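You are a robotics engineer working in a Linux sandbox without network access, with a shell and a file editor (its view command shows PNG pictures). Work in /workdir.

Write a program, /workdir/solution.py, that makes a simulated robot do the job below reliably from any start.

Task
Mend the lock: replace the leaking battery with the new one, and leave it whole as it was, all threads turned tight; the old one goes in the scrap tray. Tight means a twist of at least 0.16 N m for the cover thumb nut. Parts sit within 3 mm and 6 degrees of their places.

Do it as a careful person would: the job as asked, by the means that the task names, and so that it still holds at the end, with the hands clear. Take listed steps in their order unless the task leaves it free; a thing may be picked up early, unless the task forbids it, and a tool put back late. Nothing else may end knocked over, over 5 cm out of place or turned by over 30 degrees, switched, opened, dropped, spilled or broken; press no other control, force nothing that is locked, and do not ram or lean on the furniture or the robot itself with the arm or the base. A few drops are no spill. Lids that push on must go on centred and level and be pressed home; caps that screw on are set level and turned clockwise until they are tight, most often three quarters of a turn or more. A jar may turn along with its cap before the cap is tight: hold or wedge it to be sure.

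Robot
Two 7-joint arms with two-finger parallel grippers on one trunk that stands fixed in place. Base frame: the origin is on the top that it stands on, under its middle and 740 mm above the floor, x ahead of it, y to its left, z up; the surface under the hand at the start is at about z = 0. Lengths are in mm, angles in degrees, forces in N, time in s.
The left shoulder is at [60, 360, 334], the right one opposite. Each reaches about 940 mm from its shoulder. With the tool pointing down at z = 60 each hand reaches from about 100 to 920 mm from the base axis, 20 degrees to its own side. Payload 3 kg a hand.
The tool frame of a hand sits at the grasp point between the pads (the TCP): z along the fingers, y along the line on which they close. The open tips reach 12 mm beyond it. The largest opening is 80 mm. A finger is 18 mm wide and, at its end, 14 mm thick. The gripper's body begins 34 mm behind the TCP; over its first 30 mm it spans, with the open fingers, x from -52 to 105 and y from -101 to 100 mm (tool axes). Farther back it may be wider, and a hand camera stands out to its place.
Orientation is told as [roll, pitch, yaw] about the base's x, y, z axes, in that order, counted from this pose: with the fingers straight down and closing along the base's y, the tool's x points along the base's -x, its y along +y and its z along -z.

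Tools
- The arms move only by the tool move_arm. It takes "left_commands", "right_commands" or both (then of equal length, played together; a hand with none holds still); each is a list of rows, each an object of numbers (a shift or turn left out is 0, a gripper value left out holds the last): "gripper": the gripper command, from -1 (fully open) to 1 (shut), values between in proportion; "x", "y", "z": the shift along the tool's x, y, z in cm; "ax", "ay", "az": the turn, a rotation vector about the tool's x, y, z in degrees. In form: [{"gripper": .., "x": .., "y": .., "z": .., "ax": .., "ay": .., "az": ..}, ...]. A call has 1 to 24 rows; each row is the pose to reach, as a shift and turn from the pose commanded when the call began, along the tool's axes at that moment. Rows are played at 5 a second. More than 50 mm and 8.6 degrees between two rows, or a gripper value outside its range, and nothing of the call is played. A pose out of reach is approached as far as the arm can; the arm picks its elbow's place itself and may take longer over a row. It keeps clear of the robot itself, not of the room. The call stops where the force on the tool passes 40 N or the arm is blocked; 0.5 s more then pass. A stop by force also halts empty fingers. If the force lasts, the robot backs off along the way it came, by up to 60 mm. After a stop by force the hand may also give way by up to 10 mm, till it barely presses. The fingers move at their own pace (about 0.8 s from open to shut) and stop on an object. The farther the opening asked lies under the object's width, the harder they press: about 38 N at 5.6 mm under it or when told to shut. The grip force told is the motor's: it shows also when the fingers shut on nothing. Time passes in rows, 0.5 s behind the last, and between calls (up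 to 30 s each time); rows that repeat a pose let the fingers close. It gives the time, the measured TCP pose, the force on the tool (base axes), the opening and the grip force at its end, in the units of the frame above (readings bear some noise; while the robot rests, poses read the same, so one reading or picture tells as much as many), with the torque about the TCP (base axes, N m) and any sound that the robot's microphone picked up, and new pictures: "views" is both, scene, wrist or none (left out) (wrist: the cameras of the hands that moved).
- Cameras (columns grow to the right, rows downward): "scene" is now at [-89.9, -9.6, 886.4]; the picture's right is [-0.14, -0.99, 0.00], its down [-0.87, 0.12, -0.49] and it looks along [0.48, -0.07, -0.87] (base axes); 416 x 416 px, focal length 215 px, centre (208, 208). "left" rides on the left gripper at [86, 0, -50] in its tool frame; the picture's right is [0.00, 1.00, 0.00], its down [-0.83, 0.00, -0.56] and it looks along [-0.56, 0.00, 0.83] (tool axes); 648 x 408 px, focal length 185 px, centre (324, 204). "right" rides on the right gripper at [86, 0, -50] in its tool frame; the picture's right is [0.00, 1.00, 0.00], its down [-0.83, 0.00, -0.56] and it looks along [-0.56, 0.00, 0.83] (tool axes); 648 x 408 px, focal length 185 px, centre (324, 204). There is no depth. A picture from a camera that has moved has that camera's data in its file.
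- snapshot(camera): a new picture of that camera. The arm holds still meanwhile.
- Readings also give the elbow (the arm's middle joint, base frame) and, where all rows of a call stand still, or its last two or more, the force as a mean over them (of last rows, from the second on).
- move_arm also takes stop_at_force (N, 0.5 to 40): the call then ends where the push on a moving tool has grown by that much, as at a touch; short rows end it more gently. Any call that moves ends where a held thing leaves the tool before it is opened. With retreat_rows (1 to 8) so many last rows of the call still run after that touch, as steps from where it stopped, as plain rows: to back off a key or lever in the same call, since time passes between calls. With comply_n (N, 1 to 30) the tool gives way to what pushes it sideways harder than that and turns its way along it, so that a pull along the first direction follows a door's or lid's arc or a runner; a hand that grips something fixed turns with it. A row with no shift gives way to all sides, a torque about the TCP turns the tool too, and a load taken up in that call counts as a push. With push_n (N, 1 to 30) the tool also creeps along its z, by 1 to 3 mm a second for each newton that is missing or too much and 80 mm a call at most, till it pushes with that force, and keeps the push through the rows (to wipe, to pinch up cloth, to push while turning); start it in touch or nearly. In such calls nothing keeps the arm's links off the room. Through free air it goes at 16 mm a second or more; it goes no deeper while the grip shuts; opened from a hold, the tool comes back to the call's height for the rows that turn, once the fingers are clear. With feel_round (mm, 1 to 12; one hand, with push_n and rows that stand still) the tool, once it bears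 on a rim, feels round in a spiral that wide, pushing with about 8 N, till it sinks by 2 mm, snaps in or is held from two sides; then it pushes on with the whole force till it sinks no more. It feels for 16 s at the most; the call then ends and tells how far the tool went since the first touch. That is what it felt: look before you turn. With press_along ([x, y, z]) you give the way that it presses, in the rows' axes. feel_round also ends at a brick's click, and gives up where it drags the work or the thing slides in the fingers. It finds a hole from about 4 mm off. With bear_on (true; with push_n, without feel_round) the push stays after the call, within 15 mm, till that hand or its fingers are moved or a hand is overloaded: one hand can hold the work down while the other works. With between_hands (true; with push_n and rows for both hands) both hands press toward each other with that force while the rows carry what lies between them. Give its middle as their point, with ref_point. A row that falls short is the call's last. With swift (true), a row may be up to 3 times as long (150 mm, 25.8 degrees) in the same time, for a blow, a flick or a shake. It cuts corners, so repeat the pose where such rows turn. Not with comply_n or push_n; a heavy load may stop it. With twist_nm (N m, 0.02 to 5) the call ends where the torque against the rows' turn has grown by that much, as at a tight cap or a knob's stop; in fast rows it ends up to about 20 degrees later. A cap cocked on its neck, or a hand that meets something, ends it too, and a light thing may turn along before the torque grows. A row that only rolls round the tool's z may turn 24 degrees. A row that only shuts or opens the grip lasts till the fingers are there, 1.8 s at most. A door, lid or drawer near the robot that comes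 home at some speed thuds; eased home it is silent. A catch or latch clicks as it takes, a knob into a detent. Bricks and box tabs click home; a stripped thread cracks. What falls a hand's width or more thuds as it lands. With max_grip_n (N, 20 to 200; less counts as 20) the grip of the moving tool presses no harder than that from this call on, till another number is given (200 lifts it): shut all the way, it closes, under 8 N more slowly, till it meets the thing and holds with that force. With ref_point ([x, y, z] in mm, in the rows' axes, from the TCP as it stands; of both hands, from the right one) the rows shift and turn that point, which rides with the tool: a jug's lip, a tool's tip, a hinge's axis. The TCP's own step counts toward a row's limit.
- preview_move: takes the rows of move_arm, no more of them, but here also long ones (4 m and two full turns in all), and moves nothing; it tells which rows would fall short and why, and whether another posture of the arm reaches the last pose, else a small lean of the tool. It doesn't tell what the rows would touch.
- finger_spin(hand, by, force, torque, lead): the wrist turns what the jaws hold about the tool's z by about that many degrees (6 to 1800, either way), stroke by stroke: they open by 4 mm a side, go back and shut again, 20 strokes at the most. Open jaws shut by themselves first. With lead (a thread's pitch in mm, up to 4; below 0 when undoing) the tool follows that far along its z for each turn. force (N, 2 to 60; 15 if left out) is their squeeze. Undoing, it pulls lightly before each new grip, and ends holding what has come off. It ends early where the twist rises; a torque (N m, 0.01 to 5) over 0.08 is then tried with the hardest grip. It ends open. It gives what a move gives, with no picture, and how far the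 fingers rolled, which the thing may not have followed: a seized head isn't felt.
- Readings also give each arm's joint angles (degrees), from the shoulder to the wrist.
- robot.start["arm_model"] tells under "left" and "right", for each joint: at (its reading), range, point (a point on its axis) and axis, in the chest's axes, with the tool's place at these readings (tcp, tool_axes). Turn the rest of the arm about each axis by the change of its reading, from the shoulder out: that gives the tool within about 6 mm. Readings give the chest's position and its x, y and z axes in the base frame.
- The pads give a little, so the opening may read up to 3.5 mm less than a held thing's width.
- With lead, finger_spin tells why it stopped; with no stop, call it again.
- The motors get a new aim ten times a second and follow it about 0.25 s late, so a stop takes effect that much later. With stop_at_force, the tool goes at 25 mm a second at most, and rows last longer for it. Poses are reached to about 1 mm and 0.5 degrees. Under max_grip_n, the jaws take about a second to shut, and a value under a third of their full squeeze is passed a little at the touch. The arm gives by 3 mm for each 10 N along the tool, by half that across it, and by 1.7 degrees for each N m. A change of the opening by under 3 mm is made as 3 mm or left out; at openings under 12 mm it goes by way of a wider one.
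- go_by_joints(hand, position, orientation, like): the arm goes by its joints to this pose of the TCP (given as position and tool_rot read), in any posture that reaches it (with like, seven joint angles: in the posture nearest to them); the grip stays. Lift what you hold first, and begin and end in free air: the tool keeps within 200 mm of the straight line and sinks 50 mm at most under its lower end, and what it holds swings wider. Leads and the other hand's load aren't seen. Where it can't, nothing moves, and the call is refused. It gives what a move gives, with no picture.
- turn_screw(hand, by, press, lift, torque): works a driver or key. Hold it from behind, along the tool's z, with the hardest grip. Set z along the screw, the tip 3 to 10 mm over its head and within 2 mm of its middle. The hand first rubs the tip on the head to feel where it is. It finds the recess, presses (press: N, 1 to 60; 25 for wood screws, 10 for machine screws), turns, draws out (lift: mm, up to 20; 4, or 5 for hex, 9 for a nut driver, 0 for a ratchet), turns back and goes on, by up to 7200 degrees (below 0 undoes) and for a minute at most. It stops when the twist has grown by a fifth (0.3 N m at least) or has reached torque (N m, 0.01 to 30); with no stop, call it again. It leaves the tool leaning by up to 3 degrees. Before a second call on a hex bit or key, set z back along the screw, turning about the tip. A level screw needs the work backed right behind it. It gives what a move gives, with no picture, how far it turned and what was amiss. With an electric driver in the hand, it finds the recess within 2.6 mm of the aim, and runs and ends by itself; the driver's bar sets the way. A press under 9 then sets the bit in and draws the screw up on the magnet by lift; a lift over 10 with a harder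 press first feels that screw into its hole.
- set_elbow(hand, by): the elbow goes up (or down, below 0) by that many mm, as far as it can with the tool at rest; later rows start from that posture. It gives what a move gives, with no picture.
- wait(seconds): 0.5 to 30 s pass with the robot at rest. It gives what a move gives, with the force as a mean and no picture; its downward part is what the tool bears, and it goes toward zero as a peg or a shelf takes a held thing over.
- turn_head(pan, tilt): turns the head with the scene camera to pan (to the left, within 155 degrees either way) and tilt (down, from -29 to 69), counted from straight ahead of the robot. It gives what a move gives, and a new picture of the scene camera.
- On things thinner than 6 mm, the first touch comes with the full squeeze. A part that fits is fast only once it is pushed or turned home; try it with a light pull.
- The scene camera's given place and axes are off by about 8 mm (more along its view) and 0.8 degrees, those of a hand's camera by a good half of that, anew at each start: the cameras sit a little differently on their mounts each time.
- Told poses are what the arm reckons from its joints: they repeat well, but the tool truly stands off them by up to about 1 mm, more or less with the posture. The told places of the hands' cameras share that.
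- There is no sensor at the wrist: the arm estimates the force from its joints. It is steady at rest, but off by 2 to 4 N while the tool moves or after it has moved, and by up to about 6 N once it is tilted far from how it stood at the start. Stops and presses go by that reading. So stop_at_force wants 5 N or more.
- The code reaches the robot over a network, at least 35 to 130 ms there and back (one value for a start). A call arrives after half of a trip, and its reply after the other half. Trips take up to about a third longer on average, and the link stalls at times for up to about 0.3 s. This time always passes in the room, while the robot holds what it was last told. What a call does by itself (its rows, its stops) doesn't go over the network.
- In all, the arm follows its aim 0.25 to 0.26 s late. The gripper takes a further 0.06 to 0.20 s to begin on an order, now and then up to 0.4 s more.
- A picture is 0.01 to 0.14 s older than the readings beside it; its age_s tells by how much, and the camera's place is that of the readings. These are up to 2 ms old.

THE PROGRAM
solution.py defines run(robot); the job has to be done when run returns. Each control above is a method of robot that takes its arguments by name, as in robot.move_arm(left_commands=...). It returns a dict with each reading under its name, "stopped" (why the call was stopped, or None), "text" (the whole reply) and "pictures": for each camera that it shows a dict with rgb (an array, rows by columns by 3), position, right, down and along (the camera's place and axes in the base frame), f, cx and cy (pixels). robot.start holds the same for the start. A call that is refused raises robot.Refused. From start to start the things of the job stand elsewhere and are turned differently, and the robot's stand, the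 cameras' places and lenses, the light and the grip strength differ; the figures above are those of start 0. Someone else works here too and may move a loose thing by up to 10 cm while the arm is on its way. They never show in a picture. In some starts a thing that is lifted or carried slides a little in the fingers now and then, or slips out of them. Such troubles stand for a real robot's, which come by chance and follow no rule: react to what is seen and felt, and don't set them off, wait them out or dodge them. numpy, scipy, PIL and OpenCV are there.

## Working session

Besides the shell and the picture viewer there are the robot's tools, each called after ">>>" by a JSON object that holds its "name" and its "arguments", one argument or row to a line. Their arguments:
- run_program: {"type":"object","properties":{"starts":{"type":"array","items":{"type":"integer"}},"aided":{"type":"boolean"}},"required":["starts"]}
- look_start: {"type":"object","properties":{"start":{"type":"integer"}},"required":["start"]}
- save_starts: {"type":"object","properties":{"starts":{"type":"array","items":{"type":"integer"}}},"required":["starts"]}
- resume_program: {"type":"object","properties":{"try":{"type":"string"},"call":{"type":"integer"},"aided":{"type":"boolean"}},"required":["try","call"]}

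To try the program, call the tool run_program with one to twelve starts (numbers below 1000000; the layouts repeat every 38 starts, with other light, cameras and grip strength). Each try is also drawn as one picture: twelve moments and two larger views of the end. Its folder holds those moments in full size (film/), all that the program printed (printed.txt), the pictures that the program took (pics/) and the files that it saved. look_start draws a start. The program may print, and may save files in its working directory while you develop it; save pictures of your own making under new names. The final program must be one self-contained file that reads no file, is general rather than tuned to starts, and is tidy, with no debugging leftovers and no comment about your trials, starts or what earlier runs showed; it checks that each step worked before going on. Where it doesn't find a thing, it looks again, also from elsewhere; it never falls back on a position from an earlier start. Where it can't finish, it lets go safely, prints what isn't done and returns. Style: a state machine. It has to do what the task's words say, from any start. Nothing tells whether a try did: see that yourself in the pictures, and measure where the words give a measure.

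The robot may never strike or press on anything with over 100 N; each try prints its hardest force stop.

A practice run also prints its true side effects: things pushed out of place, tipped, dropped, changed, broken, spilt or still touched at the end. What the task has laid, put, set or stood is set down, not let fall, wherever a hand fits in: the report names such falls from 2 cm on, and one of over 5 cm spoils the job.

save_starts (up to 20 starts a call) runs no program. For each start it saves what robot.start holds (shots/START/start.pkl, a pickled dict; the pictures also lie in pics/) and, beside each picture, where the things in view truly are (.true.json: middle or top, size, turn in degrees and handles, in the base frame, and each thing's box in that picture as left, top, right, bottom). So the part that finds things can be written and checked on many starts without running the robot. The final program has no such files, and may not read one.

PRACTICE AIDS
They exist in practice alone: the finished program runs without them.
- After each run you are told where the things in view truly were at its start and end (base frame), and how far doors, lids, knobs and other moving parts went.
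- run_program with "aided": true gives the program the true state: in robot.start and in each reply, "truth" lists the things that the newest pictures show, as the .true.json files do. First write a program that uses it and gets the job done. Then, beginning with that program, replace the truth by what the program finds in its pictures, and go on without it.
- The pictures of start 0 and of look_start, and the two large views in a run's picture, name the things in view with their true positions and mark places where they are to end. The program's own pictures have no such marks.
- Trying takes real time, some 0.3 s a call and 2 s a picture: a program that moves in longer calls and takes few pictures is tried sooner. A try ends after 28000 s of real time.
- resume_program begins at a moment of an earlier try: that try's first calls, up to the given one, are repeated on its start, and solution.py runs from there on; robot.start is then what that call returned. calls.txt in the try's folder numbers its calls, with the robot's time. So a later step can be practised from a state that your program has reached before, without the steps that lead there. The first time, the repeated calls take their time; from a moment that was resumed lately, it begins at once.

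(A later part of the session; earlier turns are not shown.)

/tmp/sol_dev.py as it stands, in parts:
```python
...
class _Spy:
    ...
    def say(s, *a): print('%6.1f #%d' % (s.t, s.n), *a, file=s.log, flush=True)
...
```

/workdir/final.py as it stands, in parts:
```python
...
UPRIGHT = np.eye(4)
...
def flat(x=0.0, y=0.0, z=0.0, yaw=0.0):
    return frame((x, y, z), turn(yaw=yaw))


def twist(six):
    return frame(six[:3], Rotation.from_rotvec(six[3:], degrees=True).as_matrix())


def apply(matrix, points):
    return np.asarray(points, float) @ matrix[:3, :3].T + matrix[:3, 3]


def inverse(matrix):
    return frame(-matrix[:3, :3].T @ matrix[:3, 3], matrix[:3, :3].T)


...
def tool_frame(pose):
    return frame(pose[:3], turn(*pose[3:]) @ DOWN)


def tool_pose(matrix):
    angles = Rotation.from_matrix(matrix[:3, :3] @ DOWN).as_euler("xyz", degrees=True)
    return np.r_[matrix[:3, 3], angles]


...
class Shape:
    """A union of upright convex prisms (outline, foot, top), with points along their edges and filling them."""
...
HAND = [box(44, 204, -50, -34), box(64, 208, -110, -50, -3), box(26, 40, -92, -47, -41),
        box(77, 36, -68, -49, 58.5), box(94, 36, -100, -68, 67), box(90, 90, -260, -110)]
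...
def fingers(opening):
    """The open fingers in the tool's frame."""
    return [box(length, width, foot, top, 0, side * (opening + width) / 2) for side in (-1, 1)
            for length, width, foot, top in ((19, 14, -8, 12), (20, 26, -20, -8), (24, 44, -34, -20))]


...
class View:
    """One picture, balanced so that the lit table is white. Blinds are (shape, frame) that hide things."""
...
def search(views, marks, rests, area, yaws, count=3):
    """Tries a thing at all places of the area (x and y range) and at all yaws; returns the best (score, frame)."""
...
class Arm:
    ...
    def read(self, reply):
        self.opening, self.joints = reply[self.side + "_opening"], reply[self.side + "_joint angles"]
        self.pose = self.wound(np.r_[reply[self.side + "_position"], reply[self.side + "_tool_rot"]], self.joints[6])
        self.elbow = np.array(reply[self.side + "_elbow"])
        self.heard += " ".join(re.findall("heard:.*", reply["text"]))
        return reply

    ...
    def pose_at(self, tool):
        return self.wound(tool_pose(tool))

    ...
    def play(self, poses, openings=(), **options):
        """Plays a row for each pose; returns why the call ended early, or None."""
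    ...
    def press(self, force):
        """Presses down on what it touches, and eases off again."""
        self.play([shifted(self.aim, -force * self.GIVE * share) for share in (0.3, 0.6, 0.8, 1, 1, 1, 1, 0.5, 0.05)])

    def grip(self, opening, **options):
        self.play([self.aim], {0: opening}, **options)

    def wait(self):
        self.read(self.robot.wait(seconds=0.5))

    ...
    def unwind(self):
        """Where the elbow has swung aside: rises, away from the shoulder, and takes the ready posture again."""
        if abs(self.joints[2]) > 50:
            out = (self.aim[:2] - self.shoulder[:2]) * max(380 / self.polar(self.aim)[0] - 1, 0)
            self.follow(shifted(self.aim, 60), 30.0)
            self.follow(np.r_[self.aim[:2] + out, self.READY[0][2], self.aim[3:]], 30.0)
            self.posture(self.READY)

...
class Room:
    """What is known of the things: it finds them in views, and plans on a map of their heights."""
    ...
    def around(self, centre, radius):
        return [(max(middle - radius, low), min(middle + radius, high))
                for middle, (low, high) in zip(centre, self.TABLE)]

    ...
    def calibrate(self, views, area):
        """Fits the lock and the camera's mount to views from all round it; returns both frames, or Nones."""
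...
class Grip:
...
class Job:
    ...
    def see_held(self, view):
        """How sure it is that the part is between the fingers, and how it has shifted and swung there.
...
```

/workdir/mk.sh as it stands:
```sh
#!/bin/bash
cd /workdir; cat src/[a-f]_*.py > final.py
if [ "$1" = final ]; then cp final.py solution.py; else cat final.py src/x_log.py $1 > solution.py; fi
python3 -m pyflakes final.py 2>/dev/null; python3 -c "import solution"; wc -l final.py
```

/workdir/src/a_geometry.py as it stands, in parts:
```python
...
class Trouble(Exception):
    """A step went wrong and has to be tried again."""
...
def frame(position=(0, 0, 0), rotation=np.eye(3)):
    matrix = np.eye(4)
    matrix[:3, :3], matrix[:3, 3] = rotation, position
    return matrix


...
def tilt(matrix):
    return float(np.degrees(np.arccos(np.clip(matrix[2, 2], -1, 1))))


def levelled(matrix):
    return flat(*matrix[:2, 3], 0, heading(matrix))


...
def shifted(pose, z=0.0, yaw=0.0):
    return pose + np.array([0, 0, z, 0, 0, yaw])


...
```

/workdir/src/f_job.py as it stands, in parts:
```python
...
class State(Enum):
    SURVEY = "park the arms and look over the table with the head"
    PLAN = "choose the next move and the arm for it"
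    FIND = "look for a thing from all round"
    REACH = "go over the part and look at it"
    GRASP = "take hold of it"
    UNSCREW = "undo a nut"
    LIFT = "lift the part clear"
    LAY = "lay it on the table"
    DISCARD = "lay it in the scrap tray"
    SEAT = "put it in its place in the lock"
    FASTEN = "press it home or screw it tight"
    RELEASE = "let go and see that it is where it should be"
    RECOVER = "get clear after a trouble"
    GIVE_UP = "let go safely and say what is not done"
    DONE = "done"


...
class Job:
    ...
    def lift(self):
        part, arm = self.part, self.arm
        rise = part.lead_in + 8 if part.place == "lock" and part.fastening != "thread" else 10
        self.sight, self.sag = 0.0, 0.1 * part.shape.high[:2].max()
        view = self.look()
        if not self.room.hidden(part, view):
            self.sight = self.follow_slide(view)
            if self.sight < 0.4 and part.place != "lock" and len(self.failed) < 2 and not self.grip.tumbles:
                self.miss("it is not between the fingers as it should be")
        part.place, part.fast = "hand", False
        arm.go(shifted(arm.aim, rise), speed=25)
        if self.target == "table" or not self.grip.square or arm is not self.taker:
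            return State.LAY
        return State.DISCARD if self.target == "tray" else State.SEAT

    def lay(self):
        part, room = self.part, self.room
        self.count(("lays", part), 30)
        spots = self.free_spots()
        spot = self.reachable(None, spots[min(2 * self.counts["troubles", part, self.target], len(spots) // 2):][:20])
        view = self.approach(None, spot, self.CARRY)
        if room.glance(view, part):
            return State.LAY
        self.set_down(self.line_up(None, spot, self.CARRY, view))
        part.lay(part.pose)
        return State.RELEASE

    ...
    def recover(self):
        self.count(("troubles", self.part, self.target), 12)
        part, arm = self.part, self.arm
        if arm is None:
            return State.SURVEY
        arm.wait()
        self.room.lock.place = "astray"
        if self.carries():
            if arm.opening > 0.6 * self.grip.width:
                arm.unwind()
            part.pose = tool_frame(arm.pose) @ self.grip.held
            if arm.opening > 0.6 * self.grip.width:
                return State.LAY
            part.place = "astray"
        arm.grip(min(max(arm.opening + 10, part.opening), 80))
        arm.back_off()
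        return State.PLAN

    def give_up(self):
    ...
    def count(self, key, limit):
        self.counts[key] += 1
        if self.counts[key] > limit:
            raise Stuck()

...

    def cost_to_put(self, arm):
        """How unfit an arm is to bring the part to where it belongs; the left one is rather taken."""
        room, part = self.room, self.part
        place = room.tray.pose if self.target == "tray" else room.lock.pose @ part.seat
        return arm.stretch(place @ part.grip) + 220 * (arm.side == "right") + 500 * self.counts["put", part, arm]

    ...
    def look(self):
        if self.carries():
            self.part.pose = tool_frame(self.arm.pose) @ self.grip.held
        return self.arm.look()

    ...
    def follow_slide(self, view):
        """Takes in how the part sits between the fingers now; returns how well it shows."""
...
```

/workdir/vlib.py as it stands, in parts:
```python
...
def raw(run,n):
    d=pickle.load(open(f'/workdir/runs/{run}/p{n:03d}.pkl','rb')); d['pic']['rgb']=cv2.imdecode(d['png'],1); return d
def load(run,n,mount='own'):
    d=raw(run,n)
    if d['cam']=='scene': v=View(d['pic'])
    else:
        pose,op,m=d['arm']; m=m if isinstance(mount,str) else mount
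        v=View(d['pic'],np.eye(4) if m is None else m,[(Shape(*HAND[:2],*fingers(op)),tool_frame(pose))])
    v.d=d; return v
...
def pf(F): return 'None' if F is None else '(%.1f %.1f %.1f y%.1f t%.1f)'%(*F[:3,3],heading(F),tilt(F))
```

```bash
cd /workdir && python3 - <<'EOF'
import glob,re,collections
c=collections.Counter()
for f in sorted(glob.glob('runs/0[23]*/log.txt')):
    L=open(f).read().split('\n')
    i=0
    for i,l in enumerate(L):
        m=re.search(r'#\d+ SEAT (.*) [lr]$',l)
        if m:
            blk=[]
            for k in L[i+1:]:
                if re.search(r'#\d+ [A-Z]{3,}',k): nxt=k; break
                blk.append(k)
            n=sum('FEEL' in k for k in blk); tr=[k for k in blk if 'TROUBLE' in k]
            t=tr[0].split('TROUBLE')[1].strip() if tr else ''
            c[m.group(1),n,t]+=1
            if m.group(1)=='cover' and (n or 'go into' in t): print(f); print('\n'.join(k[:150] for k in blk))
for k in sorted(c): print(k,c[k])
EOF
```

```text
runs/021_start30/log.txt
 601.8 #385    refit p62 lock 0.00 moved (0.0 0.0 0.0 y0.0 t0.0) ERR 0.2 -0.0 0.0 y-0.1 tilt 0
 601.8 #385    held p62 0.99 d 0.3 -0.1 a0.2 op 58.0 ERR -0.6 0.3 -0.3 y0.1 tilt 0
 603.4 #386    goal [262.0, -101.2, 68.0, 0.0, 0.0, -91.1]
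 606.9 #388    touch z83.4
 609.9 #389    FEEL [261.6, -100.6, 67.8]
runs/030_start8/log.txt
 861.4 #520    held p88 0.97 d -0.4 -0.0 a-0.5 op 57.9 ERR 0.4 0.4 0.2 y-0.6 tilt 0
 862.8 #521    goal [201.8, -92.4, 67.1, 0.0, 0.0, -117.6]
 866.3 #523    touch z83.6
 871.9 #524    FEEL [202.2, -89.8, 67.3]
runs/031_start18/log.txt
 618.8 #405    held p72 0.99 d -0.4 -0.4 a0.1 op 57.7 ERR 0.4 0.1 0.4 y0.2 tilt 0
 620.1 #406    goal [379.8, -133.0, 67.5, 0.0, 0.0, -81.7]
 624.7 #409    touch z83.2
 627.7 #410    FEEL [379.1, -131.4, 67.6]
runs/031_start38/log.txt
 537.3 #309    held p56 0.97 d 0.5 -0.0 a-0.1 op 58.0 ERR 0.2 -0.7 0.7 y-0.3 tilt 0
 538.6 #310    goal [355.4, -111.6, 67.9, 0.0, 0.0, -103.0]
 542.3 #312    touch z84.1
 547.5 #313    FEEL [354.4, -110.0, 68.1]
runs/031_start39/log.txt
 546.0 #348    held p61 0.97 d -0.1 -0.4 a0.2 op 57.9 ERR 0.3 -0.3 -0.3 y0.0 tilt 0
 547.1 #349    goal [353.6, -74.4, 68.2, 0.0, 0.0, -89.3]
 550.7 #351    touch z83.8
 558.6 #352    FEEL [353.2, -72.3, 68.3]
runs/031_start41/log.txt
 544.0 #344    held p59 0.95 d -1.2 -0.3 a0.1 op 57.9 ERR -1.8 0.4 1.8 y0.3 tilt 1
 545.1 #345    goal [270.8, -90.1, 67.8, 0.0, 0.0, -139.8]
 548.6 #347    touch z84.4
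 552.7 #348    FEEL [271.8, -89.3, 68.1]
runs/031_start44/log.txt
 513.6 #318    held p56 0.98 d -0.0 -0.2 a-0.2 op 57.7 ERR -1.3 -0.5 0.7 y0.0 tilt 0
 514.8 #319    goal [289.9, -100.4, 68.2, 0.0, 0.0, -40.1]
 517.7 #321    touch z93.5
 520.3 #322    FEEL [290.7, -99.3, 84.4]
 525.6 #323    FEEL [287.9, -98.7, 68.4]
runs/032_start50/log.txt
 602.8 #358    held p56 1.00 d -0.0 0.1 a-0.2 op 57.7 ERR -0.3 0.6 1.1 y0.1 tilt 0
 603.9 #359    goal [208.8, -120.4, 69.0, 0.0, 0.0, -118.6]
 608.5 #362    touch z85.2
 613.0 #363    FEEL [208.9, -118.9, 69.1]
runs/032_start54/log.txt
 585.1 #344    held p56 1.00 d 0.1 -1.4 a-0.2 op 57.7 ERR -0.2 0.8 -0.7 y0.2 tilt 0
 586.5 #345    goal [138.7, -95.5, 68.4, 0.0, 0.0, -98.6]
 590.2 #347    touch z84.0
 596.0 #348    FEEL [138.8, -93.1, 67.7]
runs/032_start64/log.txt
 612.0 #366    held p56 0.99 d 0.0 -0.4 a-0.1 op 57.8 ERR -0.7 -0.3 0.6 y-0.4 tilt 0
 613.3 #367    goal [178.3, -120.9, 68.1, 0.0, 0.0, -99.1]
 615.9 #368    ! move_arm stopped in row 10 (left hand): the force on the tool passed its limit at 40 N (the readings are from after the stop); the co
 617.0 #369    touch z83.8
 623.5 #370    FEEL [178.1, -120.4, 68.0]
runs/035_start100/log.txt
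 536.3 #324    held p59 1.00 d -0.7 1.3 a-2.4 op 57.8 ERR 0.7 0.4 7.8 y-0.3 tilt 2
 537.7 #325    goal [132.4, -89.7, 68.1, 0.0, 2.4, -99.0]
 541.1 #327    touch z85.2
 543.9 #328    FEEL [132.6, -87.7, 69.5]
runs/035_start69/log.txt
 547.0 #346    held p63 0.91 d -0.3 -0.2 a-0.6 op 57.8 ERR -0.3 0.1 0.3 y0.3 tilt 0
 548.5 #347    goal [228.7, -108.1, 67.8, 0.0, 0.0, -51.6]
 552.1 #349    touch z84.0
 556.3 #350    FEEL [228.2, -106.2, 67.8]
runs/035_start72/log.txt
 546.4 #332    held p56 0.99 d -0.1 0.2 a0.2 op 57.7 ERR 0.9 0.5 0.8 y0.6 tilt 0
 548.1 #333    goal [287.6, -122.0, 67.9, 0.0, 0.0, -124.4]
 551.6 #335    touch z84.2
 557.1 #336    FEEL [290.3, -120.7, 68.1]
runs/035_start75/log.txt
 554.9 #324    held p56 1.00 d -0.4 0.8 a-0.1 op 57.9 ERR 0.3 0.9 1.2 y0.6 tilt 0
 556.4 #325    goal [311.3, -66.7, 67.5, 0.0, 0.0, -124.2]
 559.9 #327    touch z84.1
 564.2 #328    FEEL [311.5, -66.0, 68.1]
runs/035_start80/log.txt
 591.1 #360    held p64 0.99 d 0.0 0.8 a0.0 op 57.9 ERR 0.5 -0.8 0.3 y0.1 tilt 0
 592.6 #361    goal [295.3, -115.1, 67.7, 0.0, 0.0, -91.9]
 596.0 #363    touch z84.0
 598.9 #364    FEEL [294.9, -112.9, 67.9]
runs/035_start86/log.txt
 577.2 #334    held p56 0.99 d 0.6 -0.1 a-0.0 op 58.0 ERR 1.1 0.2 0.7 y-0.4 tilt 0
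 578.8 #335    goal [254.9, -107.4, 68.4, 0.0, 0.0, -126.6]
 582.5 #337    touch z84.6
 601.1 #338    FEEL [255.0, -105.4, 67.7]
runs/036_start92/log.txt
 602.5 #360    held p60 0.99 d 0.4 -0.1 a0.1 op 57.8 ERR -0.1 0.6 0.1 y0.3 tilt 0
 603.9 #361    goal [138.2, -93.8, 68.2, 0.0, 0.0, -98.6]
 607.4 #363    touch z83.8
 615.0 #364    FEEL [137.9, -92.9, 68.1]
runs/036_start93/log.txt
 562.3 #337    held p56 0.92 d -0.9 -0.1 a0.0 op 57.8 ERR -0.8 0.3 0.6 y0.2 tilt 0
 563.9 #338    goal [205.7, -103.4, 67.8, 0.0, 0.0, -57.0]
 567.5 #340    touch z83.9
 572.6 #341    FEEL [205.0, -101.6, 67.7]
runs/036_start94/log.txt
 542.9 #328    held p56 0.99 d -0.3 0.1 a0.1 op 58.0 ERR -0.1 -0.1 -0.1 y-0.1 tilt 0
 544.4 #329    goal [379.2, -133.8, 67.1, 0.0, 0.0, -81.9]
 547.9 #331    touch z82.6
 561.8 #332    FEEL [376.2, -129.9, 67.0]
runs/036_start95/log.txt
 568.2 #349    held p56 1.00 d 0.2 0.0 a0.1 op 58.0 ERR -0.7 0.6 -0.1 y0.7 tilt 0
 569.5 #350    goal [204.6, -121.5, 67.3, 0.0, 0.0, -100.1]
 573.0 #352    touch z83.2
 586.5 #353    ! move_arm the left tool went since the first touch: [-0.7, 2.4, 0.1] | stopped in row 3 (left hand): the force on the tool passed its 
 586.5 #353    FEEL [203.8, -118.5, 67.6]
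runs/037_start103/log.txt
 491.8 #320    held p56 0.98 d -0.2 0.4 a-0.1 op 57.8 ERR -0.9 0.9 0.2 y0.3 tilt 0
 492.9 #321    goal [270.5, -100.8, 67.8, 0.0, 0.0, -56.7]
 496.3 #323    touch z83.2
 502.3 #324    FEEL [270.4, -98.7, 67.7]
runs/037_start104/log.txt
 554.1 #344    held p56 0.99 d 0.2 0.1 a-0.2 op 57.8 ERR 0.2 0.1 0.7 y-0.1 tilt 0
 555.5 #345    goal [241.2, -95.8, 67.4, 0.0, 0.0, -93.1]
 559.0 #347    touch z83.8
 563.9 #348    FEEL [240.0, -92.4, 77.3]
 568.5 #349    FEEL [241.2, -93.3, 67.4]
runs/037_start105/log.txt
 549.8 #329    held p56 1.00 d 0.5 0.2 a-0.1 op 57.8 ERR -0.5 0.6 0.2 y0.0 tilt 0
 551.2 #330    goal [294.0, -62.1, 68.1, 0.0, 0.0, -111.9]
 554.9 #332    touch z84.3
 559.0 #333    FEEL [293.7, -60.8, 68.0]
runs/037_start109/log.txt
 558.0 #337    held p56 0.99 d -0.2 0.1 a-0.2 op 57.8 ERR -0.4 -0.1 0.1 y-0.1 tilt 0
 559.6 #338    goal [282.1, -101.7, 68.0, 0.0, 0.0, -128.9]
 563.3 #340    touch z84.2
 568.8 #341    FEEL [282.7, -99.7, 68.1]
runs/037_start110/log.txt
 524.6 #318    held p56 0.98 d 0.3 -0.4 a-0.3 op 57.7 ERR 0.3 0.9 0.4 y-0.1 tilt 0
 526.0 #319    goal [289.1, -122.7, 67.6, 0.0, 0.0, -124.9]
 529.6 #321    touch z83.5
 545.6 #322    FEEL [289.8, -121.8, 67.3]
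runs/037_start96/log.txt
 555.6 #356    held p56 0.99 d 1.0 0.1 a0.1 op 58.0 ERR 2.0 0.1 0.1 y-0.3 tilt 0
 557.0 #357    goal [388.9, -125.6, 67.1, 0.0, 0.0, -102.3]
 560.6 #359    touch z82.8
 563.6 #360    FEEL [388.0, -124.6, 67.3]
('clamp', 0, '') 36
('clamp', 1, '') 38
('cover', 0, '') 53
('cover', 0, 'it slipped out of the fingers') 2
('cover', 1, '') 24
('cover', 2, '') 2
('far nut', 0, '') 63
('far nut', 0, 'it slipped out of the fingers') 7
('far nut', 1, '') 9
('lever', 0, '') 52
('lever', 0, 'it slipped out of the fingers') 3
('lever', 1, '') 19
('near nut', 0, '') 60
('near nut', 0, 'it slipped out of the fingers') 3
('near nut', 1, '') 15
('new battery', 0, '') 67
('new battery', 0, 'it slipped out of the fingers') 2
('new battery', 1, '') 8
('thumb turn', 0, '') 31
('thumb turn', 0, 'it slipped out of the fingers') 2
('thumb turn', 0, "the left arm can't reach a place for it") 1
('thumb turn', 1, '') 39
```

```bash
cd /workdir && cat vlib.py | head -60; cat src/c_vision.py | sed -n 1,120p; ls runs/045_start131/pics | grep png | head -8; grep -l "go into its place" runs/*/printed.txt
```

```text
exec(open('/workdir/final.py').read())
import pickle,glob,time,os
TN={'lever':'door lever','thumb turn':'thumb turn','cover':'lock cover','clamp':'battery clamp','old battery':'leaking battery','new battery':'new battery','near nut':'cover thumb nut','far nut':'cover thumb nut','lock':'door lock','scrap tray':'scrap tray','leaflet':'leaflet'}
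def raw(run,n):
    d=pickle.load(open(f'/workdir/runs/{run}/p{n:03d}.pkl','rb')); d['pic']['rgb']=cv2.imdecode(d['png'],1); return d
def load(run,n,mount='own'):
    d=raw(run,n)
    if d['cam']=='scene': v=View(d['pic'])
    else:
        pose,op,m=d['arm']; m=m if isinstance(mount,str) else mount
        v=View(d['pic'],np.eye(4) if m is None else m,[(Shape(*HAND[:2],*fingers(op)),tool_frame(pose))])
    v.d=d; return v
def mkroom(v):
    r=Room(); r.by={t.name:t for t in (r.lock,r.tray,r.leaflet,*r.parts)}
    for k,(pl,po) in v.d['things'].items(): r.by[k].place,r.by[k].pose=pl,po
    return r
def truth(v,name,near=None):
    ts=[t for t in v.d['truth'] or () if t['name']==TN[name]]
    if not ts: return None
    t=ts[0] if near is None else min(ts,key=lambda t:np.linalg.norm(np.array(t['centre'][:2])-near[:2,3]))
    return flat(*t['centre'][:2],t['foot_top_z'][0],t['yaw'])@flat(0,-51.7*(name=='lever'))
def err(T,P,period=360):
    if T is None or P is None: return 'None'
    d=inverse(T)@P; return '%.1f %.1f %.1f y%.1f t%.0f'%(*d[:3,3],wrap(heading(d),period),tilt(d))
def img(v,S=1,gamma=.6,mask=None,over=()):
    im=(255*np.clip(v.rgb[...,::-1]/1.25,0,1)**gamma).astype(np.uint8) if mask is None else cv2.cvtColor((255*v.mask(mask)).astype(np.uint8),cv2.COLOR_GRAY2BGR)
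    im=cv2.resize(im,None,fx=S,fy=S,interpolation=cv2.INTER_CUBIC)
    for k,(sh,P) in enumerate(over):
        if P is not None:
            for u in v.outline(sh,P)[1]: cv2.circle(im,tuple(((u+.5)*S).astype(int)),0,[(0,255,0),(0,0,255),(255,0,255)][k%3],-1)
    return im
def crop(v,im,point,w,h,S=1):
    c=((v.project(np.asarray(point,float))+.5)*S).astype(int); c=np.clip(c,0,v.size*S).astype(int)
    return cv2.copyMakeBorder(im,h,h,w,w,0)[c[1]+h-h//2:c[1]+2*h-h//2,c[0]+w-w//2:c[0]+2*w-w//2].copy()
def tile(ims,n,name='v/a.png'):
    ims=list(ims)
    while len(ims)%n: ims.append(ims[0]*0)
    cv2.imwrite('/workdir/'+name,np.vstack([np.hstack(ims[i:i+n]) for i in range(0,len(ims),n)]))
def pf(F): return 'None' if F is None else '(%.1f %.1f %.1f y%.1f t%.1f)'%(*F[:3,3],heading(F),tilt(F))


# ---------------------------------------------------------------- seeing

class View:
    """One picture, balanced so that the lit table is white. Blinds are (shape, frame) that hide things."""

    def __init__(self, picture, mount=np.eye(4), hand=()):
        axes = np.array([picture[name] for name in ("right", "down", "along")], float).T
        self.camera = frame(picture["position"], Rotation.from_matrix(axes).as_matrix()) @ mount
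        self.focal, self.centre = picture["f"], np.array([picture["cx"], picture["cy"]]) - 0.5
        self.hand, self.blinds = list(hand), []
        rgb = cv2.GaussianBlur(np.asarray(picture["rgb"], np.float32), (0, 0), 0.6) + 0.5
        self.size = np.array(rgb.shape[1::-1])
        pixels = rgb[:rgb.shape[0] * 2 // 3:3, ::3].reshape(-1, 3)
        paleness = pixels.min(1) / pixels.max(1)
        pale = pixels[paleness >= min(0.7, np.percentile(paleness, 80))]
        light = pale.sum(1)
        low, high = np.percentile(light, [60, 90])
        self.rgb = rgb / np.median(pale[(light >= low) & (light <= high)], 0).astype(np.float32)
        self.hue, self.saturation, self.value = cv2.split(cv2.cvtColor(self.rgb + 0.02, cv2.COLOR_RGB2HSV))
        self.brightness, self.masks = np.log(cv2.GaussianBlur(self.value, (0, 0), 1)), {}

    def mask(self, colour):
        """How well each pixel fits a named colour, from 0 to 1; "print" is fine detail of any colour."""
        if colour == "print" and colour not in self.masks:
            smooth = cv2.GaussianBlur(self.value, (0, 0), 2)
            self.masks[colour] = ramp(cv2.GaussianBlur(np.abs(self.value / smooth - 1), (0, 0), 2.5), 0.02, 0.08)
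        if colour not in self.masks:
            hue, spread, saturation, value = COLOURS[colour]
            shade = ramp(self.saturation, *saturation) * ramp(self.value, *value)
            self.masks[colour] = shade * ramp(np.abs(wrap(self.hue - hue)), spread + 5, spread)
        return self.masks[colour]

    def spread(self, colour, point, width):
        """A colour's mask, grown by what that width at that point measures in the picture."""
        size = int(np.clip(width * self.focal / np.linalg.norm(point - self.camera[:3, 3]), 5, 90))
        return cv2.dilate(self.mask(colour), np.ones((size, size)))

    def project(self, points, camera=None):
        back = inverse(self.camera if camera is None else camera)
        local = apply(back, np.reshape(points, (-1, 3))).reshape(np.shape(points))
        return local[..., :2] / np.maximum(local[..., 2:], 1.0) * self.focal + self.centre

    def sample(self, image, points):
        pixels = np.clip(np.rint(self.project(points)), 0, self.size - 1).astype(int)
        return image[pixels[..., 1], pixels[..., 0]]

    def shows(self, points):
        pixels = self.project(points)
        seen = ((pixels > 3) & (pixels < self.size - 4)).all(1) & (apply(inverse(self.camera), points)[:, 2] > 15)
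        for shape, pose in self.hand + self.blinds:
            seen[seen] = ~shape.hides(pose, self.camera[:3, 3], points[seen])
        return seen

    def outline(self, shape, pose):
        """The visible outline: which points of the shape are on it, their pixels and the outward normals there."""
        eye = self.camera[:3, 3]
        sight = apply(inverse(pose), eye) - shape.points
        rim = ((sight * shape.faces).sum(1) > 0) != ((sight * shape.others).sum(1) > 0)
        beyond = apply(pose, shape.points[rim] + 0.6 * shape.outward[rim])
        rim[rim] = self.shows(apply(pose, shape.points[rim])) & ~shape.hides(pose, eye, beyond)
        local = shape.points[rim]
        pixels = self.project(apply(pose, local))
        along = self.project(apply(pose, local + 0.1 * shape.tangents[rim])) - pixels
        inward = self.project(apply(pose, local - 0.1 * shape.outward[rim])) - pixels
        normals = along[:, ::-1] * [1, -1] / (np.linalg.norm(along, axis=1)[:, None] + 1e-9)
        return rim, pixels, normals * -np.sign((normals * inward).sum(1))[:, None]

    def offsets(self, pixels, normals, colour, reach):
        """How far along each normal the colour ends or, with no colour, any edge lies; NaN if nowhere."""
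        if not len(pixels):
            return np.zeros(0)
        steps = np.arange(-reach - 2, reach + 2.01, 0.5)
        image = self.mask(colour) if colour else self.rgb
        profile = 0
        for side in (-1, 0, 1):
            centres = pixels + side * normals[:, ::-1] * [1, -1]
            spots = (centres[:, None] + normals[:, None] * steps[:, None]).astype(np.float32)
            profile = profile + cv2.remap(image, spots, None, cv2.INTER_LINEAR, borderMode=cv2.BORDER_REPLICATE) / 3
        change = profile[:, 2:-4] - profile[:, 4:-2]
        if colour:
            strength = (profile[:, :-6] - profile[:, 6:] + change) / 2
        else:
            grey = change.mean(2, keepdims=True)
            strength = 4.5 * np.linalg.norm(2 * (change - grey) + grey, axis=2)
        steps = steps[3:-3]
        best = np.argmax((strength * np.exp(-0.5 * (steps / reach) ** 2))[:, 1:-1], 1) + 1
        before, peak, after = (strength[np.arange(len(best)), best + k] for k in (-1, 0, 1))
        between = 0.25 * (before - after) / np.minimum(before - 2 * peak + after, -1e-6)
        return np.where(peak > 0.2, steps[best] + np.clip(between, -0.5, 0.5), np.nan)


def fit(views, rounds, pose, doubt, axes=None, mount_doubt=(0,) * 6):
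    """Fits a frame, and with mount_doubt the camera's mount, to outlines; returns it and the mount's change.

    A round is (reach in pixels, looks). The doubts tell how far it may be off along and about
    three axes; 0 holds that one.
    """
    axes = frame(pose[:3, 3]) if axes is None else axes
    spread = np.r_[doubt, mount_doubt].astype(float)
    cameras, free = [view.camera for view in views], spread > 0

    def unpack(values):
        change = np.zeros(12)
        change[free] = values * spread[free]
        return axes @ twist(change[:6]) @ inverse(axes) @ pose, twist(change[6:])

    def misfit(values, found, scale):
        placed, mount = unpack(values)
        gaps = np.concatenate([((view.project(apply(placed, local), camera @ mount) - pixels) * normals).sum(1) - off
                               for view, camera, local, pixels, normals, off in found])
        return np.r_[np.sign(gaps) * scale * np.sqrt(np.log1p((gaps / scale) ** 2)), values]

    values = np.zeros(free.sum())
    for reach, looks in rounds:
        found = []
        for (view, camera), (shape, colour) in itertools.product(zip(views, cameras), looks):
            rim, pixels, normals = view.outline(shape, unpack(values)[0])
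            off = view.offsets(pixels, normals, colour, reach)
000_left.png
000_right.png
000_scene.png
006_scene.png
012_left.png
016_left.png
022_left.png
027_left.png
runs/045_start131/printed.txt
```

```bash
cd /workdir && cat > q40.py <<'EOF'
from vlib import *
import json
from PIL import Image
def pic(run,n):
    p=json.load(open(f'runs/{run}/pics/{n}_left.json')); p['rgb']=np.array(Image.open(f'runs/{run}/pics/{n}_left.png').convert('RGB')); return p
d=raw('047_start131',1); v0=View(d['pic']); CM=inverse(tool_frame(d['arm'][0]))@v0.camera
def view(run,n,op,mount=np.eye(4)):
    p=pic(run,n); tool=View(p).camera@inverse(CM)
    v=View(p,mount,[(Shape(*HAND[:2],*fingers(op)),tool)]); v.tool=tool; return v
room=Room(); room.lock.pose=flat(206,-102,0,-57)
vs=[view('045_start131',n,80) for n in ('012','016','022')]
pose,mount=room.calibrate(vs,room.around(np.array([206,-102.]),150)); print(pf(pose),np.round(mount,5).tolist())
class R: start={}
job=Job.__new__(Job); job.room=room; job.part=room.cover; room.cover.place='hand'; room.lock.pose=flat(206,-101,0,-58)
class A: pass
job.arm=A()
g=room.cover.grip
job.grip=Grip(0,g,inverse(g),58,74,True,UPRIGHT)
for v,tool in ((view('045_start131','410',58,mount),None),(view('045_start131','416',58,mount),None),(load('047_start131',1,mount),d['arm'][0]),(view('045_start131','431',58,mount),None)):
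    job.arm.pose=tool_pose(v.tool) if tool is None else tool
    s,sl=job.see_held(v); P=tool_frame(job.arm.pose)@twist(sl)@job.grip.held
    print(np.round(job.arm.pose,1),round(s,2),np.round(sl,1),pf(P),np.round(apply(P,np.array([[116,0,0.],[-116,0,0]])),1).tolist())
EOF
python3 q40.py
```

```text
(206.4 -101.6 0.0 y-57.6 t0.0) [[0.99992, -0.00709, -0.01011, -2.55921], [0.00717, 0.99994, 0.00853, -1.59293], [0.01005, -0.0086, 0.99991, -5.50987], [0.0, 0.0, 0.0, 1.0]]
[ 3.964e+02  4.340e+02  3.090e+01 -1.000e-01  2.000e-01  1.400e+00] 1.0 [ 1.4  0.  -0.3 -0.  -0.3 -0. ] (395.1 433.8 0.2 y1.4 t0.2) [[511.0, 436.7, 0.6], [279.1, 431.0, -0.2]]
[ 2.073e+02 -1.022e+02  1.127e+02 -1.000e-01 -1.000e-01 -5.830e+01] 0.98 [ 1.3  0.   2.4  0.  -0.4  0. ] (206.8 -101.3 79.3 y-58.3 t0.5) [[267.7, -200.1, 80.3], [145.9, -2.6, 78.2]]
[ 2.046e+02 -9.950e+01  7.800e+01  1.000e-01 -1.000e+00 -5.800e+01] 0.98 [-0.4  0.   1.7  0.  -2.6  0. ] (205.9 -101.5 45.4 y-58.0 t3.6) [[267.2, -199.6, 52.7], [144.5, -3.3, 38.1]]
[ 4.006e+02  3.867e+02  8.460e+01  1.000e-01 -4.000e-01 -1.840e+01] 0.96 [-0.6  0.   2.4  0.  -1.   0. ] (401.9 386.3 51.2 y-18.4 t1.4) [[512.0, 349.8, 54.0], [291.9, 422.9, 48.3]]
```

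```bash
cd /workdir && sed -n 1,75p src/a_geometry.py | sed -n 36,75p; grep -n -A4 "def levelled\|def tilt\|def distance" src/a_geometry.py; cat ed.py; python3 - <<'EOF'
import re
f='src/f_job.py'; s=open(f).read()
def rep(a,b):
    global s
    assert s.count(a)==1,a
    s=s.replace(a,b)
rep('''    LIFT = "lift the part clear"
''','''    LIFT = "lift the part clear"
    FREE = "draw it off pins on which it may sit askew"
''')
rep('''        part.place, part.fast = "hand", False
        arm.go(shifted(arm.aim, rise), speed=25)
''','''        askew = part.place == "loose" and not part.fastening and self.on_pins()
        part.place, part.fast = "hand", False
        if askew:
            return State.FREE
        arm.go(shifted(arm.aim, rise), speed=25)
''')
rep('''    def lay(self):
''','''    def free(self):
        """A cocked part binds and would take the lock along. So it is set level first, and then pulled gently."""
        part, arm, grip = self.part, self.arm, self.grip
        for _ in range(2):
            self.follow_slide(self.look())
            part.pose = tool_frame(arm.pose) @ grip.held
            high_end = apply(part.pose, part.shape.filling * [1, 1, 0])[:, 2].max()
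            arm.touch(arm.pose_at(flat(z=high_end) @ levelled(part.pose) @ inverse(grip.held)))
            if not arm.touch(shifted(arm.aim, part.lead_in)):
                return State.LAY
        part.place = "astray"
        raise Trouble("it is stuck on the lock")

    def lay(self):
''')
rep('''            if arm.opening > 0.6 * self.grip.width:
                arm.unwind()
            part.pose = tool_frame(arm.pose) @ self.grip.held
            if arm.opening > 0.6 * self.grip.width:
                return State.LAY
''','''            part.pose = tool_frame(arm.pose) @ self.grip.held
            if arm.opening > 0.6 * self.grip.width and self.on_pins():
                return State.FREE
            if arm.opening > 0.6 * self.grip.width:
                arm.unwind()
                part.pose = tool_frame(arm.pose) @ self.grip.held
                return State.LAY
''')
rep('''    def cost_to_put(self, arm):
''','''    def on_pins(self):
        """Tells whether the part is about upright, and so near its seat that the lock's pins may be in it."""
        off = inverse(self.room.lock.pose @ self.part.seat) @ self.part.pose
        return np.hypot(*off[:2, 3]) < 8 and off[2, 3] < self.part.lead_in and tilt(off) < 10

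    def cost_to_put(self, arm):
''')
open(f,'w').write(s)
EOF
cat > src/x_jam.py <<'EOF'

def _truth(job, tag):
    r = job.robot.snapshot(camera='left')
    job.robot.say(tag, 'pose', np.round(job.arm.pose, 1).tolist(), 'op', job.arm.opening,
                  [(t['name'], t['centre'], t['yaw'], t['tilt'], t['foot_top_z']) for t in r.get('truth', ()) if 'lock' in t['name'] and 'scrap' not in t['name']])
def restore(job):
    room = job.room; arm = job.arm = job.taker = job.arms[0]
    arm.mount = np.array([[0.99992, -0.00709, -0.01011, -2.55921], [0.00717, 0.99994, 0.00853, -1.59293], [0.01005, -0.0086, 0.99991, -5.50987], [0.0, 0.0, 0.0, 1.0]])
    for thing, place, pose in ((room.lock, 'table', flat(207, -101.5, 0, -58.2)), (room.tray, 'table', flat(297, 187, 0, -96)),
                               (room.leaflet, 'astray', flat(566, -46, 0, -93)), (room.old, 'tray', flat(298, 186, 4, -96)),
                               (room.new, 'lock', None), (room.outer[5], 'lock', None),
                               (room.nuts[0], 'table', flat(600, 430, 0, 0)), (room.nuts[1], 'table', flat(600, 340, 0, 0)),
                               (room.knob, 'table', flat(425, 211, 0, 27)), (room.lever, 'table', flat(332, 41, 0, -57) @ flat(0, -51.7))):
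        thing.place, thing.pose = place, pose
    room.new.fast = room.outer[5].fast = True
    job.part, job.target, g = room.cover, 'lock', room.cover.grip
    job.grip = Grip(0, g, frame((1.4, 0, 2.3)) @ inverse(g), 57.9, 74, True, UPRIGHT); job.sight = 1.0; job.sag = 13.5
    room.cover.place = 'hand'
def RESUME(job):
    restore(job)
    def go():
        st = job.recover(); job.robot.say(st)
        t0 = job.arm.touch
        def touch(*a, **k):
            r = t0(*a, **k); _truth(job, 'touch %s' % r); return r
        job.arm.touch = touch
        try: job.free()
        except Trouble: pass
        return State.DONE
    job.survey = go
EOF
./mk.sh src/x_jam.py
```

```text
# ---------------------------------------------------------------- geometry
# A frame is a 4 x 4 matrix. A tool pose is [x, y, z, roll, pitch, yaw], the yaw not wrapped.

def turn(roll=0.0, pitch=0.0, yaw=0.0):
    return Rotation.from_euler("xyz", [roll, pitch, yaw], degrees=True).as_matrix()


def frame(position=(0, 0, 0), rotation=np.eye(3)):
    matrix = np.eye(4)
    matrix[:3, :3], matrix[:3, 3] = rotation, position
    return matrix


def flat(x=0.0, y=0.0, z=0.0, yaw=0.0):
    return frame((x, y, z), turn(yaw=yaw))


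def twist(six):
    return frame(six[:3], Rotation.from_rotvec(six[3:], degrees=True).as_matrix())


def apply(matrix, points):
    return np.asarray(points, float) @ matrix[:3, :3].T + matrix[:3, 3]


def inverse(matrix):
    return frame(-matrix[:3, :3].T @ matrix[:3, 3], matrix[:3, :3].T)


def heading(matrix):
    return float(np.degrees(np.arctan2(matrix[1, 0], matrix[0, 0])))


def tilt(matrix):
    return float(np.degrees(np.arccos(np.clip(matrix[2, 2], -1, 1))))


def levelled(matrix):
    return flat(*matrix[:2, 3], 0, heading(matrix))
70:def tilt(matrix):
71-    return float(np.degrees(np.arccos(np.clip(matrix[2, 2], -1, 1))))
72-
73-
74:def levelled(matrix):
75-    return flat(*matrix[:2, 3], 0, heading(matrix))
76-
77-
78:def distance(first, second):
79-    return float(np.linalg.norm(first[:3, 3] - second[:3, 3]))
80-
81-
82-def angle(first, second):
def edit(p,*pairs):
    s=open(p).read()
    for a,b in pairs:
        assert s.count(a)==1,(p,a,s.count(a))
        s=s.replace(a,b)
    open(p,'w').write(s)
def between(p,a,b,new):
    s=open(p).read(); i=s.index(a); j=s.index(b,i) if b else len(s); open(p,'w').write(s[:i]+new+s[j:])
A,B,C,D,E,F,X=['/workdir/src/'+n+'.py' for n in ('a_geometry','b_things','c_vision','d_arm','e_room','f_job','x_log')]
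1775 final.py
```

>>> {"name": "resume_program", "arguments": {
  "try": "045_start131",
  "call": 378,
  "aided": true
}}

```text
start 131: the program ran to its end; ended at 626 s after 11 calls; force stops 0; side effects: lock cover is still touched; picture: runs/048_start131/film.png
truly, at the start (base frame, mm): door lock middle [206.0, -102.0, 48.0], turned -57.0 degrees; new battery middle [315.0, -344.0, 16.0], turned -67.0 degrees; lock cover middle [206.0, -102.0, 55.0], turned -57.0 degrees; door lever middle [263.0, -96.0, 95.0], turned -57.0 degrees; lock scrap top [297.0, 187.0, 4.0], turned -96.0 degrees; leaflet middle [566.0, -46.0, 133.0], turned -93.0 degrees; parts board middle [263.0, -360.0, 4.0], turned -97.0 degrees; scrap tray middle [297.0, 187.0, 15.0], turned -96.0 degrees
truly, at the end (base frame, mm): door lock middle [206.0, -101.0, 48.0], turned -58.0 degrees; lock cover middle [205.0, -101.0, 64.0], turned -58.0 degrees; thumb turn middle [425.0, 211.0, 11.0], turned 27.0 degrees; door lever middle [332.0, 41.0, 21.0], turned -57.0 degrees; leaking battery middle [298.0, 186.0, 13.0], turned -96.0 degrees; lock scrap top [297.0, 187.0, 4.0], turned -96.0 degrees; parts board middle [263.0, -360.0, 4.0], turned -97.0 degrees; scrap tray middle [297.0, 187.0, 15.0], turned -96.0 degrees; leaflet middle [566.0, -46.0, 133.0], turned -93.0 degrees
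t 625.9 calls 11 pics 6
```

```bash
cd /workdir; d=$(ls -d runs/*_start131 | tail -1); cut -c1-300 $d/log.txt; cut -c1-420 $d/full.txt | grep -v snapshot
```

```text
   0.0 #0 RECOVER cover l
 620.5 #1 State.FREE
 620.5 #1 FREE cover l
 620.5 #2    held p1 0.98 d -1.5 -0.8 a-2.6 op 57.8 ERR -2.8 -0.3 7.7 y0.0 tilt 3
 622.0 #3    touch z78.2
 622.0 #4 touch True pose [204.6, -99.6, 78.2, 0.1, -0.2, -57.8] op 57.8 [('door lock', [206.0, -101.0, 48.0], -58.0, 0, [0.0, 96.0]), ('lock cover', [206.0, -101.0, 63.0], -58.0, 3, [37.0, 89.0])]
 623.1 #5    touch z78.3
 623.1 #6 touch True pose [204.6, -99.7, 78.3, 0.0, -0.1, -57.8] op 57.8 [('door lock', [206.0, -101.0, 48.0], -58.0, 0, [0.0, 96.0]), ('lock cover', [205.0, -101.0, 63.0], -58.0, 3, [37.0, 89.0])]
 623.1 #7    held p4 0.98 d 0.1 -0.7 a-0.9 op 57.8 ERR 0.3 0.4 8.0 y0.2 tilt 3
 624.7 #8    touch z78.6
 624.7 #9 touch True pose [204.5, -99.7, 78.6, -0.1, 1.5, -58.0] op 57.8 [('door lock', [206.0, -101.0, 48.0], -58.0, 0, [0.0, 96.0]), ('lock cover', [205.0, -101.0, 64.0], -58.0, 3, [38.0, 89.0])]
 625.9 #10    touch z78.7
 625.9 #11 touch True pose [204.5, -99.7, 78.7, -0.1, 1.7, -58.0] op 57.8 [('door lock', [206.0, -101.0, 48.0], -58.0, 0, [0.0, 96.0]), ('lock cover', [205.0, -101.0, 64.0], -58.0, 3, [38.0, 89.0])]
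 625.9 #11    TROUBLE it is stuck on the lock
1 620.5 wait {'seconds': 0.5} 0 [[204.6, -99.5, 78.0], [0.1, -1.0, -58.0], [0.9, -2.1, -3.1], 57.8, 31.4, [56.4, 18.1, 14.3, 140.9, -13.1, 21.0, 24.2], [0.24, 0.03, 0.06]] 
3 622.0 move_arm {'stop_at_force': 8.0} 3 [[204.6, -99.6, 78.2], [0.1, -0.2, -57.8], [1.6, -0.3, -3.1], 57.8, 30.7, [55.9, 18.2, 14.8, 140.4, -12.4, 22.3, 23.7], [-0.02, 0.23, 0.19]] stopped in row 2 (left hand): the force on the tool changed by as much as was asked; the commanded pose now lies on the row's line, as far along as the tool got
5 623.1 move_arm {'stop_at_force': 8.0} 9 [[204.6, -99.7, 78.3], [0.0, -0.1, -57.8], [1.4, 0.4, -3.9], 57.8, 30.9, [55.8, 18.2, 14.9, 140.4, -12.3, 22.4, 23.6], [0.0, 0.36, 0.33]] stopped in row 2 (left hand): the force on the tool changed by as much as was asked; the commanded pose now lies on the row's line, as far along as the tool got
8 624.7 move_arm {'stop_at_force': 8.0} 2 [[204.5, -99.7, 78.6], [-0.1, 1.5, -58.0], [2.2, 1.2, -3.3], 57.8, 31.3, [54.9, 18.5, 15.9, 139.4, -10.9, 24.6, 22.1], [-0.02, 0.3, 0.28]] stopped in row 2 (left hand): the force on the tool changed by as much as was asked; the commanded pose now lies on the row's line, as far along as the tool got
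10 625.9 move_arm {'stop_at_force': 8.0} 9 [[204.5, -99.7, 78.7], [-0.1, 1.7, -58.0], [1.5, -2.4, -5.2], 57.8, 30.7, [54.9, 18.5, 16.0, 139.3, -10.9, 24.9, 22.1], [0.11, 0.28, 0.44]] stopped in row 3 (left hand): the force on the tool changed by as much as was asked; the commanded pose now lies on the row's line, as far along as the tool got
```

```bash
cd /workdir && python3 - <<'EOF'
s=open('src/x_jam.py').read()
i=s.index("def RESUME")
open('src/x_jam0.py','w').write(s[:i])
EOF
cat > src/x_jam1.py <<'EOF'
def RESUME(job):
    restore(job)
    def go():
        arm = job.arm; s = arm.aim
        arm.press(25); _truth(job, 'press')
        if arm.pose[2] > 73:
            arm.play([shifted(s, yaw=y) for y in (0, 0, 0, 1, 2, 2, 1, 0, -1, -2, -2, -1, 0, 1, 2, 1, 0, -1, -2, -1, 0, 0)], push_n=15); arm.aim = arm.pose; _truth(job, 'yaw')
        if arm.pose[2] > 73:
            s = arm.aim
            arm.play([s + [0, 0, 0, 0, p, 0] for p in (2, 4, 6, 8, 8, 8)]); _truth(job, 'pitch')
            met = arm.touch(shifted(arm.aim, 15)); _truth(job, 'pull %s' % met)
        return State.DONE
    job.survey = go
EOF
./mk.sh "src/x_jam0.py src/x_jam1.py"
```

```text
1775 final.py
```

>>> {"name": "resume_program", "arguments": {
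  "try": "045_start131",
  "call": 378,
  "aided": true
}}

```text
start 131: the program ran to its end; ended at 630 s after 8 calls; force stops 0; side effects: lock cover is still touched; picture: runs/049_start131/film.png
truly, at the start (base frame, mm): door lock middle [206.0, -102.0, 48.0], turned -57.0 degrees; new battery middle [315.0, -344.0, 16.0], turned -67.0 degrees; lock cover middle [206.0, -102.0, 55.0], turned -57.0 degrees; door lever middle [263.0, -96.0, 95.0], turned -57.0 degrees; lock scrap top [297.0, 187.0, 4.0], turned -96.0 degrees; leaflet middle [566.0, -46.0, 133.0], turned -93.0 degrees; parts board middle [263.0, -360.0, 4.0], turned -97.0 degrees; scrap tray middle [297.0, 187.0, 15.0], turned -96.0 degrees
truly, at the end (base frame, mm): door lock middle [206.0, -101.0, 48.0], turned -58.0 degrees; lock cover middle [206.0, -101.0, 63.0], turned -58.0 degrees; thumb turn middle [425.0, 211.0, 11.0], turned 27.0 degrees; door lever middle [332.0, 41.0, 21.0], turned -57.0 degrees; leaking battery middle [298.0, 186.0, 13.0], turned -96.0 degrees; lock scrap top [297.0, 187.0, 4.0], turned -96.0 degrees; parts board middle [263.0, -360.0, 4.0], turned -97.0 degrees; scrap tray middle [297.0, 187.0, 15.0], turned -96.0 degrees; leaflet middle [566.0, -46.0, 133.0], turned -93.0 degrees
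t 629.9 calls 8 pics 4
```

```bash
cd /workdir; d=$(ls -d runs/*_start131 | tail -1); cut -c1-300 $d/log.txt; cut -c1-420 $d/full.txt | grep -v snapshot
```

```text
 621.8 #2 press pose [204.6, -99.6, 77.9, 0.0, -1.1, -58.0] op 57.8 [('door lock', [206.0, -101.0, 48.0], -58.0, 0, [0.0, 96.0]), ('lock cover', [206.0, -101.0, 63.0], -58.0, 4, [37.0, 89.0])]
 626.8 #4 yaw pose [204.7, -100.0, 77.6, 0.0, -1.3, -58.0] op 57.8 [('door lock', [206.0, -101.0, 48.0], -58.0, 0, [0.0, 96.0]), ('lock cover', [205.0, -101.0, 63.0], -58.0, 3, [37.0, 89.0])]
 628.6 #6 pitch pose [204.9, -100.3, 77.3, 0.0, 6.2, -57.8] op 57.8 [('door lock', [206.0, -101.0, 48.0], -58.0, 0, [0.0, 96.0]), ('lock cover', [205.0, -101.0, 63.0], -58.0, 3, [37.0, 89.0])]
 629.9 #7    touch z77.5
 629.9 #8 pull True pose [205.1, -100.1, 77.5, 0.0, 6.3, -57.7] op 57.8 [('door lock', [206.0, -101.0, 48.0], -58.0, 0, [0.0, 96.0]), ('lock cover', [206.0, -101.0, 63.0], -58.0, 3, [37.0, 89.0])]
1 621.8 move_arm {} 9 [[204.6, -99.6, 77.9], [0.0, -1.1, -58.0], [0.6, -2.0, -0.1], 57.8, 31.4, [56.3, 18.1, 14.3, 141.0, -13.2, 20.9, 24.2], [0.15, 0.05, 0.0]] 
3 626.8 move_arm {'push_n': 15} 22 [[204.7, -100.0, 77.6], [0.0, -1.3, -58.0], [-1.0, 3.2, 13.6], 57.8, 30.6, [56.3, 18.2, 14.3, 141.0, -13.4, 20.6, 24.4], [0.31, 0.27, -0.01]] 
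5 628.6 move_arm {} 6 [[204.9, -100.3, 77.3], [0.0, 6.2, -57.8], [-1.3, 0.4, 10.2], 57.8, 31.2, [53.7, 19.9, 17.2, 136.1, -8.6, 31.2, 20.0], [-0.07, -0.07, 0.25]] 
7 629.9 move_arm {'stop_at_force': 8.0} 4 [[205.1, -100.1, 77.5], [0.0, 6.3, -57.7], [0.9, -2.9, -1.7], 57.8, 31.1, [53.7, 19.9, 17.3, 136.1, -8.5, 31.2, 20.1], [0.23, 0.24, 0.35]] stopped in row 3 (left hand): the force on the tool changed by as much as was asked; the commanded pose now lies on the row's line, as far along as the tool got
```

```bash
cd /workdir && cat > src/x_jam1.py <<'EOF'
def RESUME(job):
    restore(job)
    def go():
        arm = job.arm; s = arm.aim
        for k, (p, z) in enumerate(((4, 0), (6, 1), (8, 2), (10, 4), (12, 6), (13, 8), (13, 12), (13, 16))):
            arm.play([s + [0, 0, z, 0, p, 0]]); arm.wait(); _truth(job, 'p%d z%d' % (p, z))
        return State.DONE
    job.survey = go
EOF
./mk.sh "src/x_jam0.py src/x_jam1.py"
```

```text
1775 final.py
```

>>> {"name": "resume_program", "arguments": {
  "try": "045_start131",
  "call": 378,
  "aided": true
}}

```text
start 131: the program ran to its end; ended at 634 s after 24 calls; force stops 0; side effects: lock cover is still touched; picture: runs/050_start131/film.png
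truly, at the start (base frame, mm): door lock middle [206.0, -102.0, 48.0], turned -57.0 degrees; new battery middle [315.0, -344.0, 16.0], turned -67.0 degrees; lock cover middle [206.0, -102.0, 55.0], turned -57.0 degrees; door lever middle [263.0, -96.0, 95.0], turned -57.0 degrees; lock scrap top [297.0, 187.0, 4.0], turned -96.0 degrees; leaflet middle [566.0, -46.0, 133.0], turned -93.0 degrees; parts board middle [263.0, -360.0, 4.0], turned -97.0 degrees; scrap tray middle [297.0, 187.0, 15.0], turned -96.0 degrees
truly, at the end (base frame, mm): door lock middle [205.0, -100.0, 53.0], turned -59.0 degrees; lock cover middle [205.0, -100.0, 72.0], turned -58.0 degrees; thumb turn middle [425.0, 211.0, 11.0], turned 27.0 degrees; door lever middle [332.0, 41.0, 21.0], turned -57.0 degrees; leaking battery middle [298.0, 186.0, 13.0], turned -96.0 degrees; lock scrap top [297.0, 187.0, 4.0], turned -96.0 degrees; parts board middle [263.0, -360.0, 4.0], turned -97.0 degrees; scrap tray middle [297.0, 187.0, 15.0], turned -96.0 degrees; leaflet middle [566.0, -46.0, 133.0], turned -93.0 degrees
t 634.2 calls 24 pics 8
```

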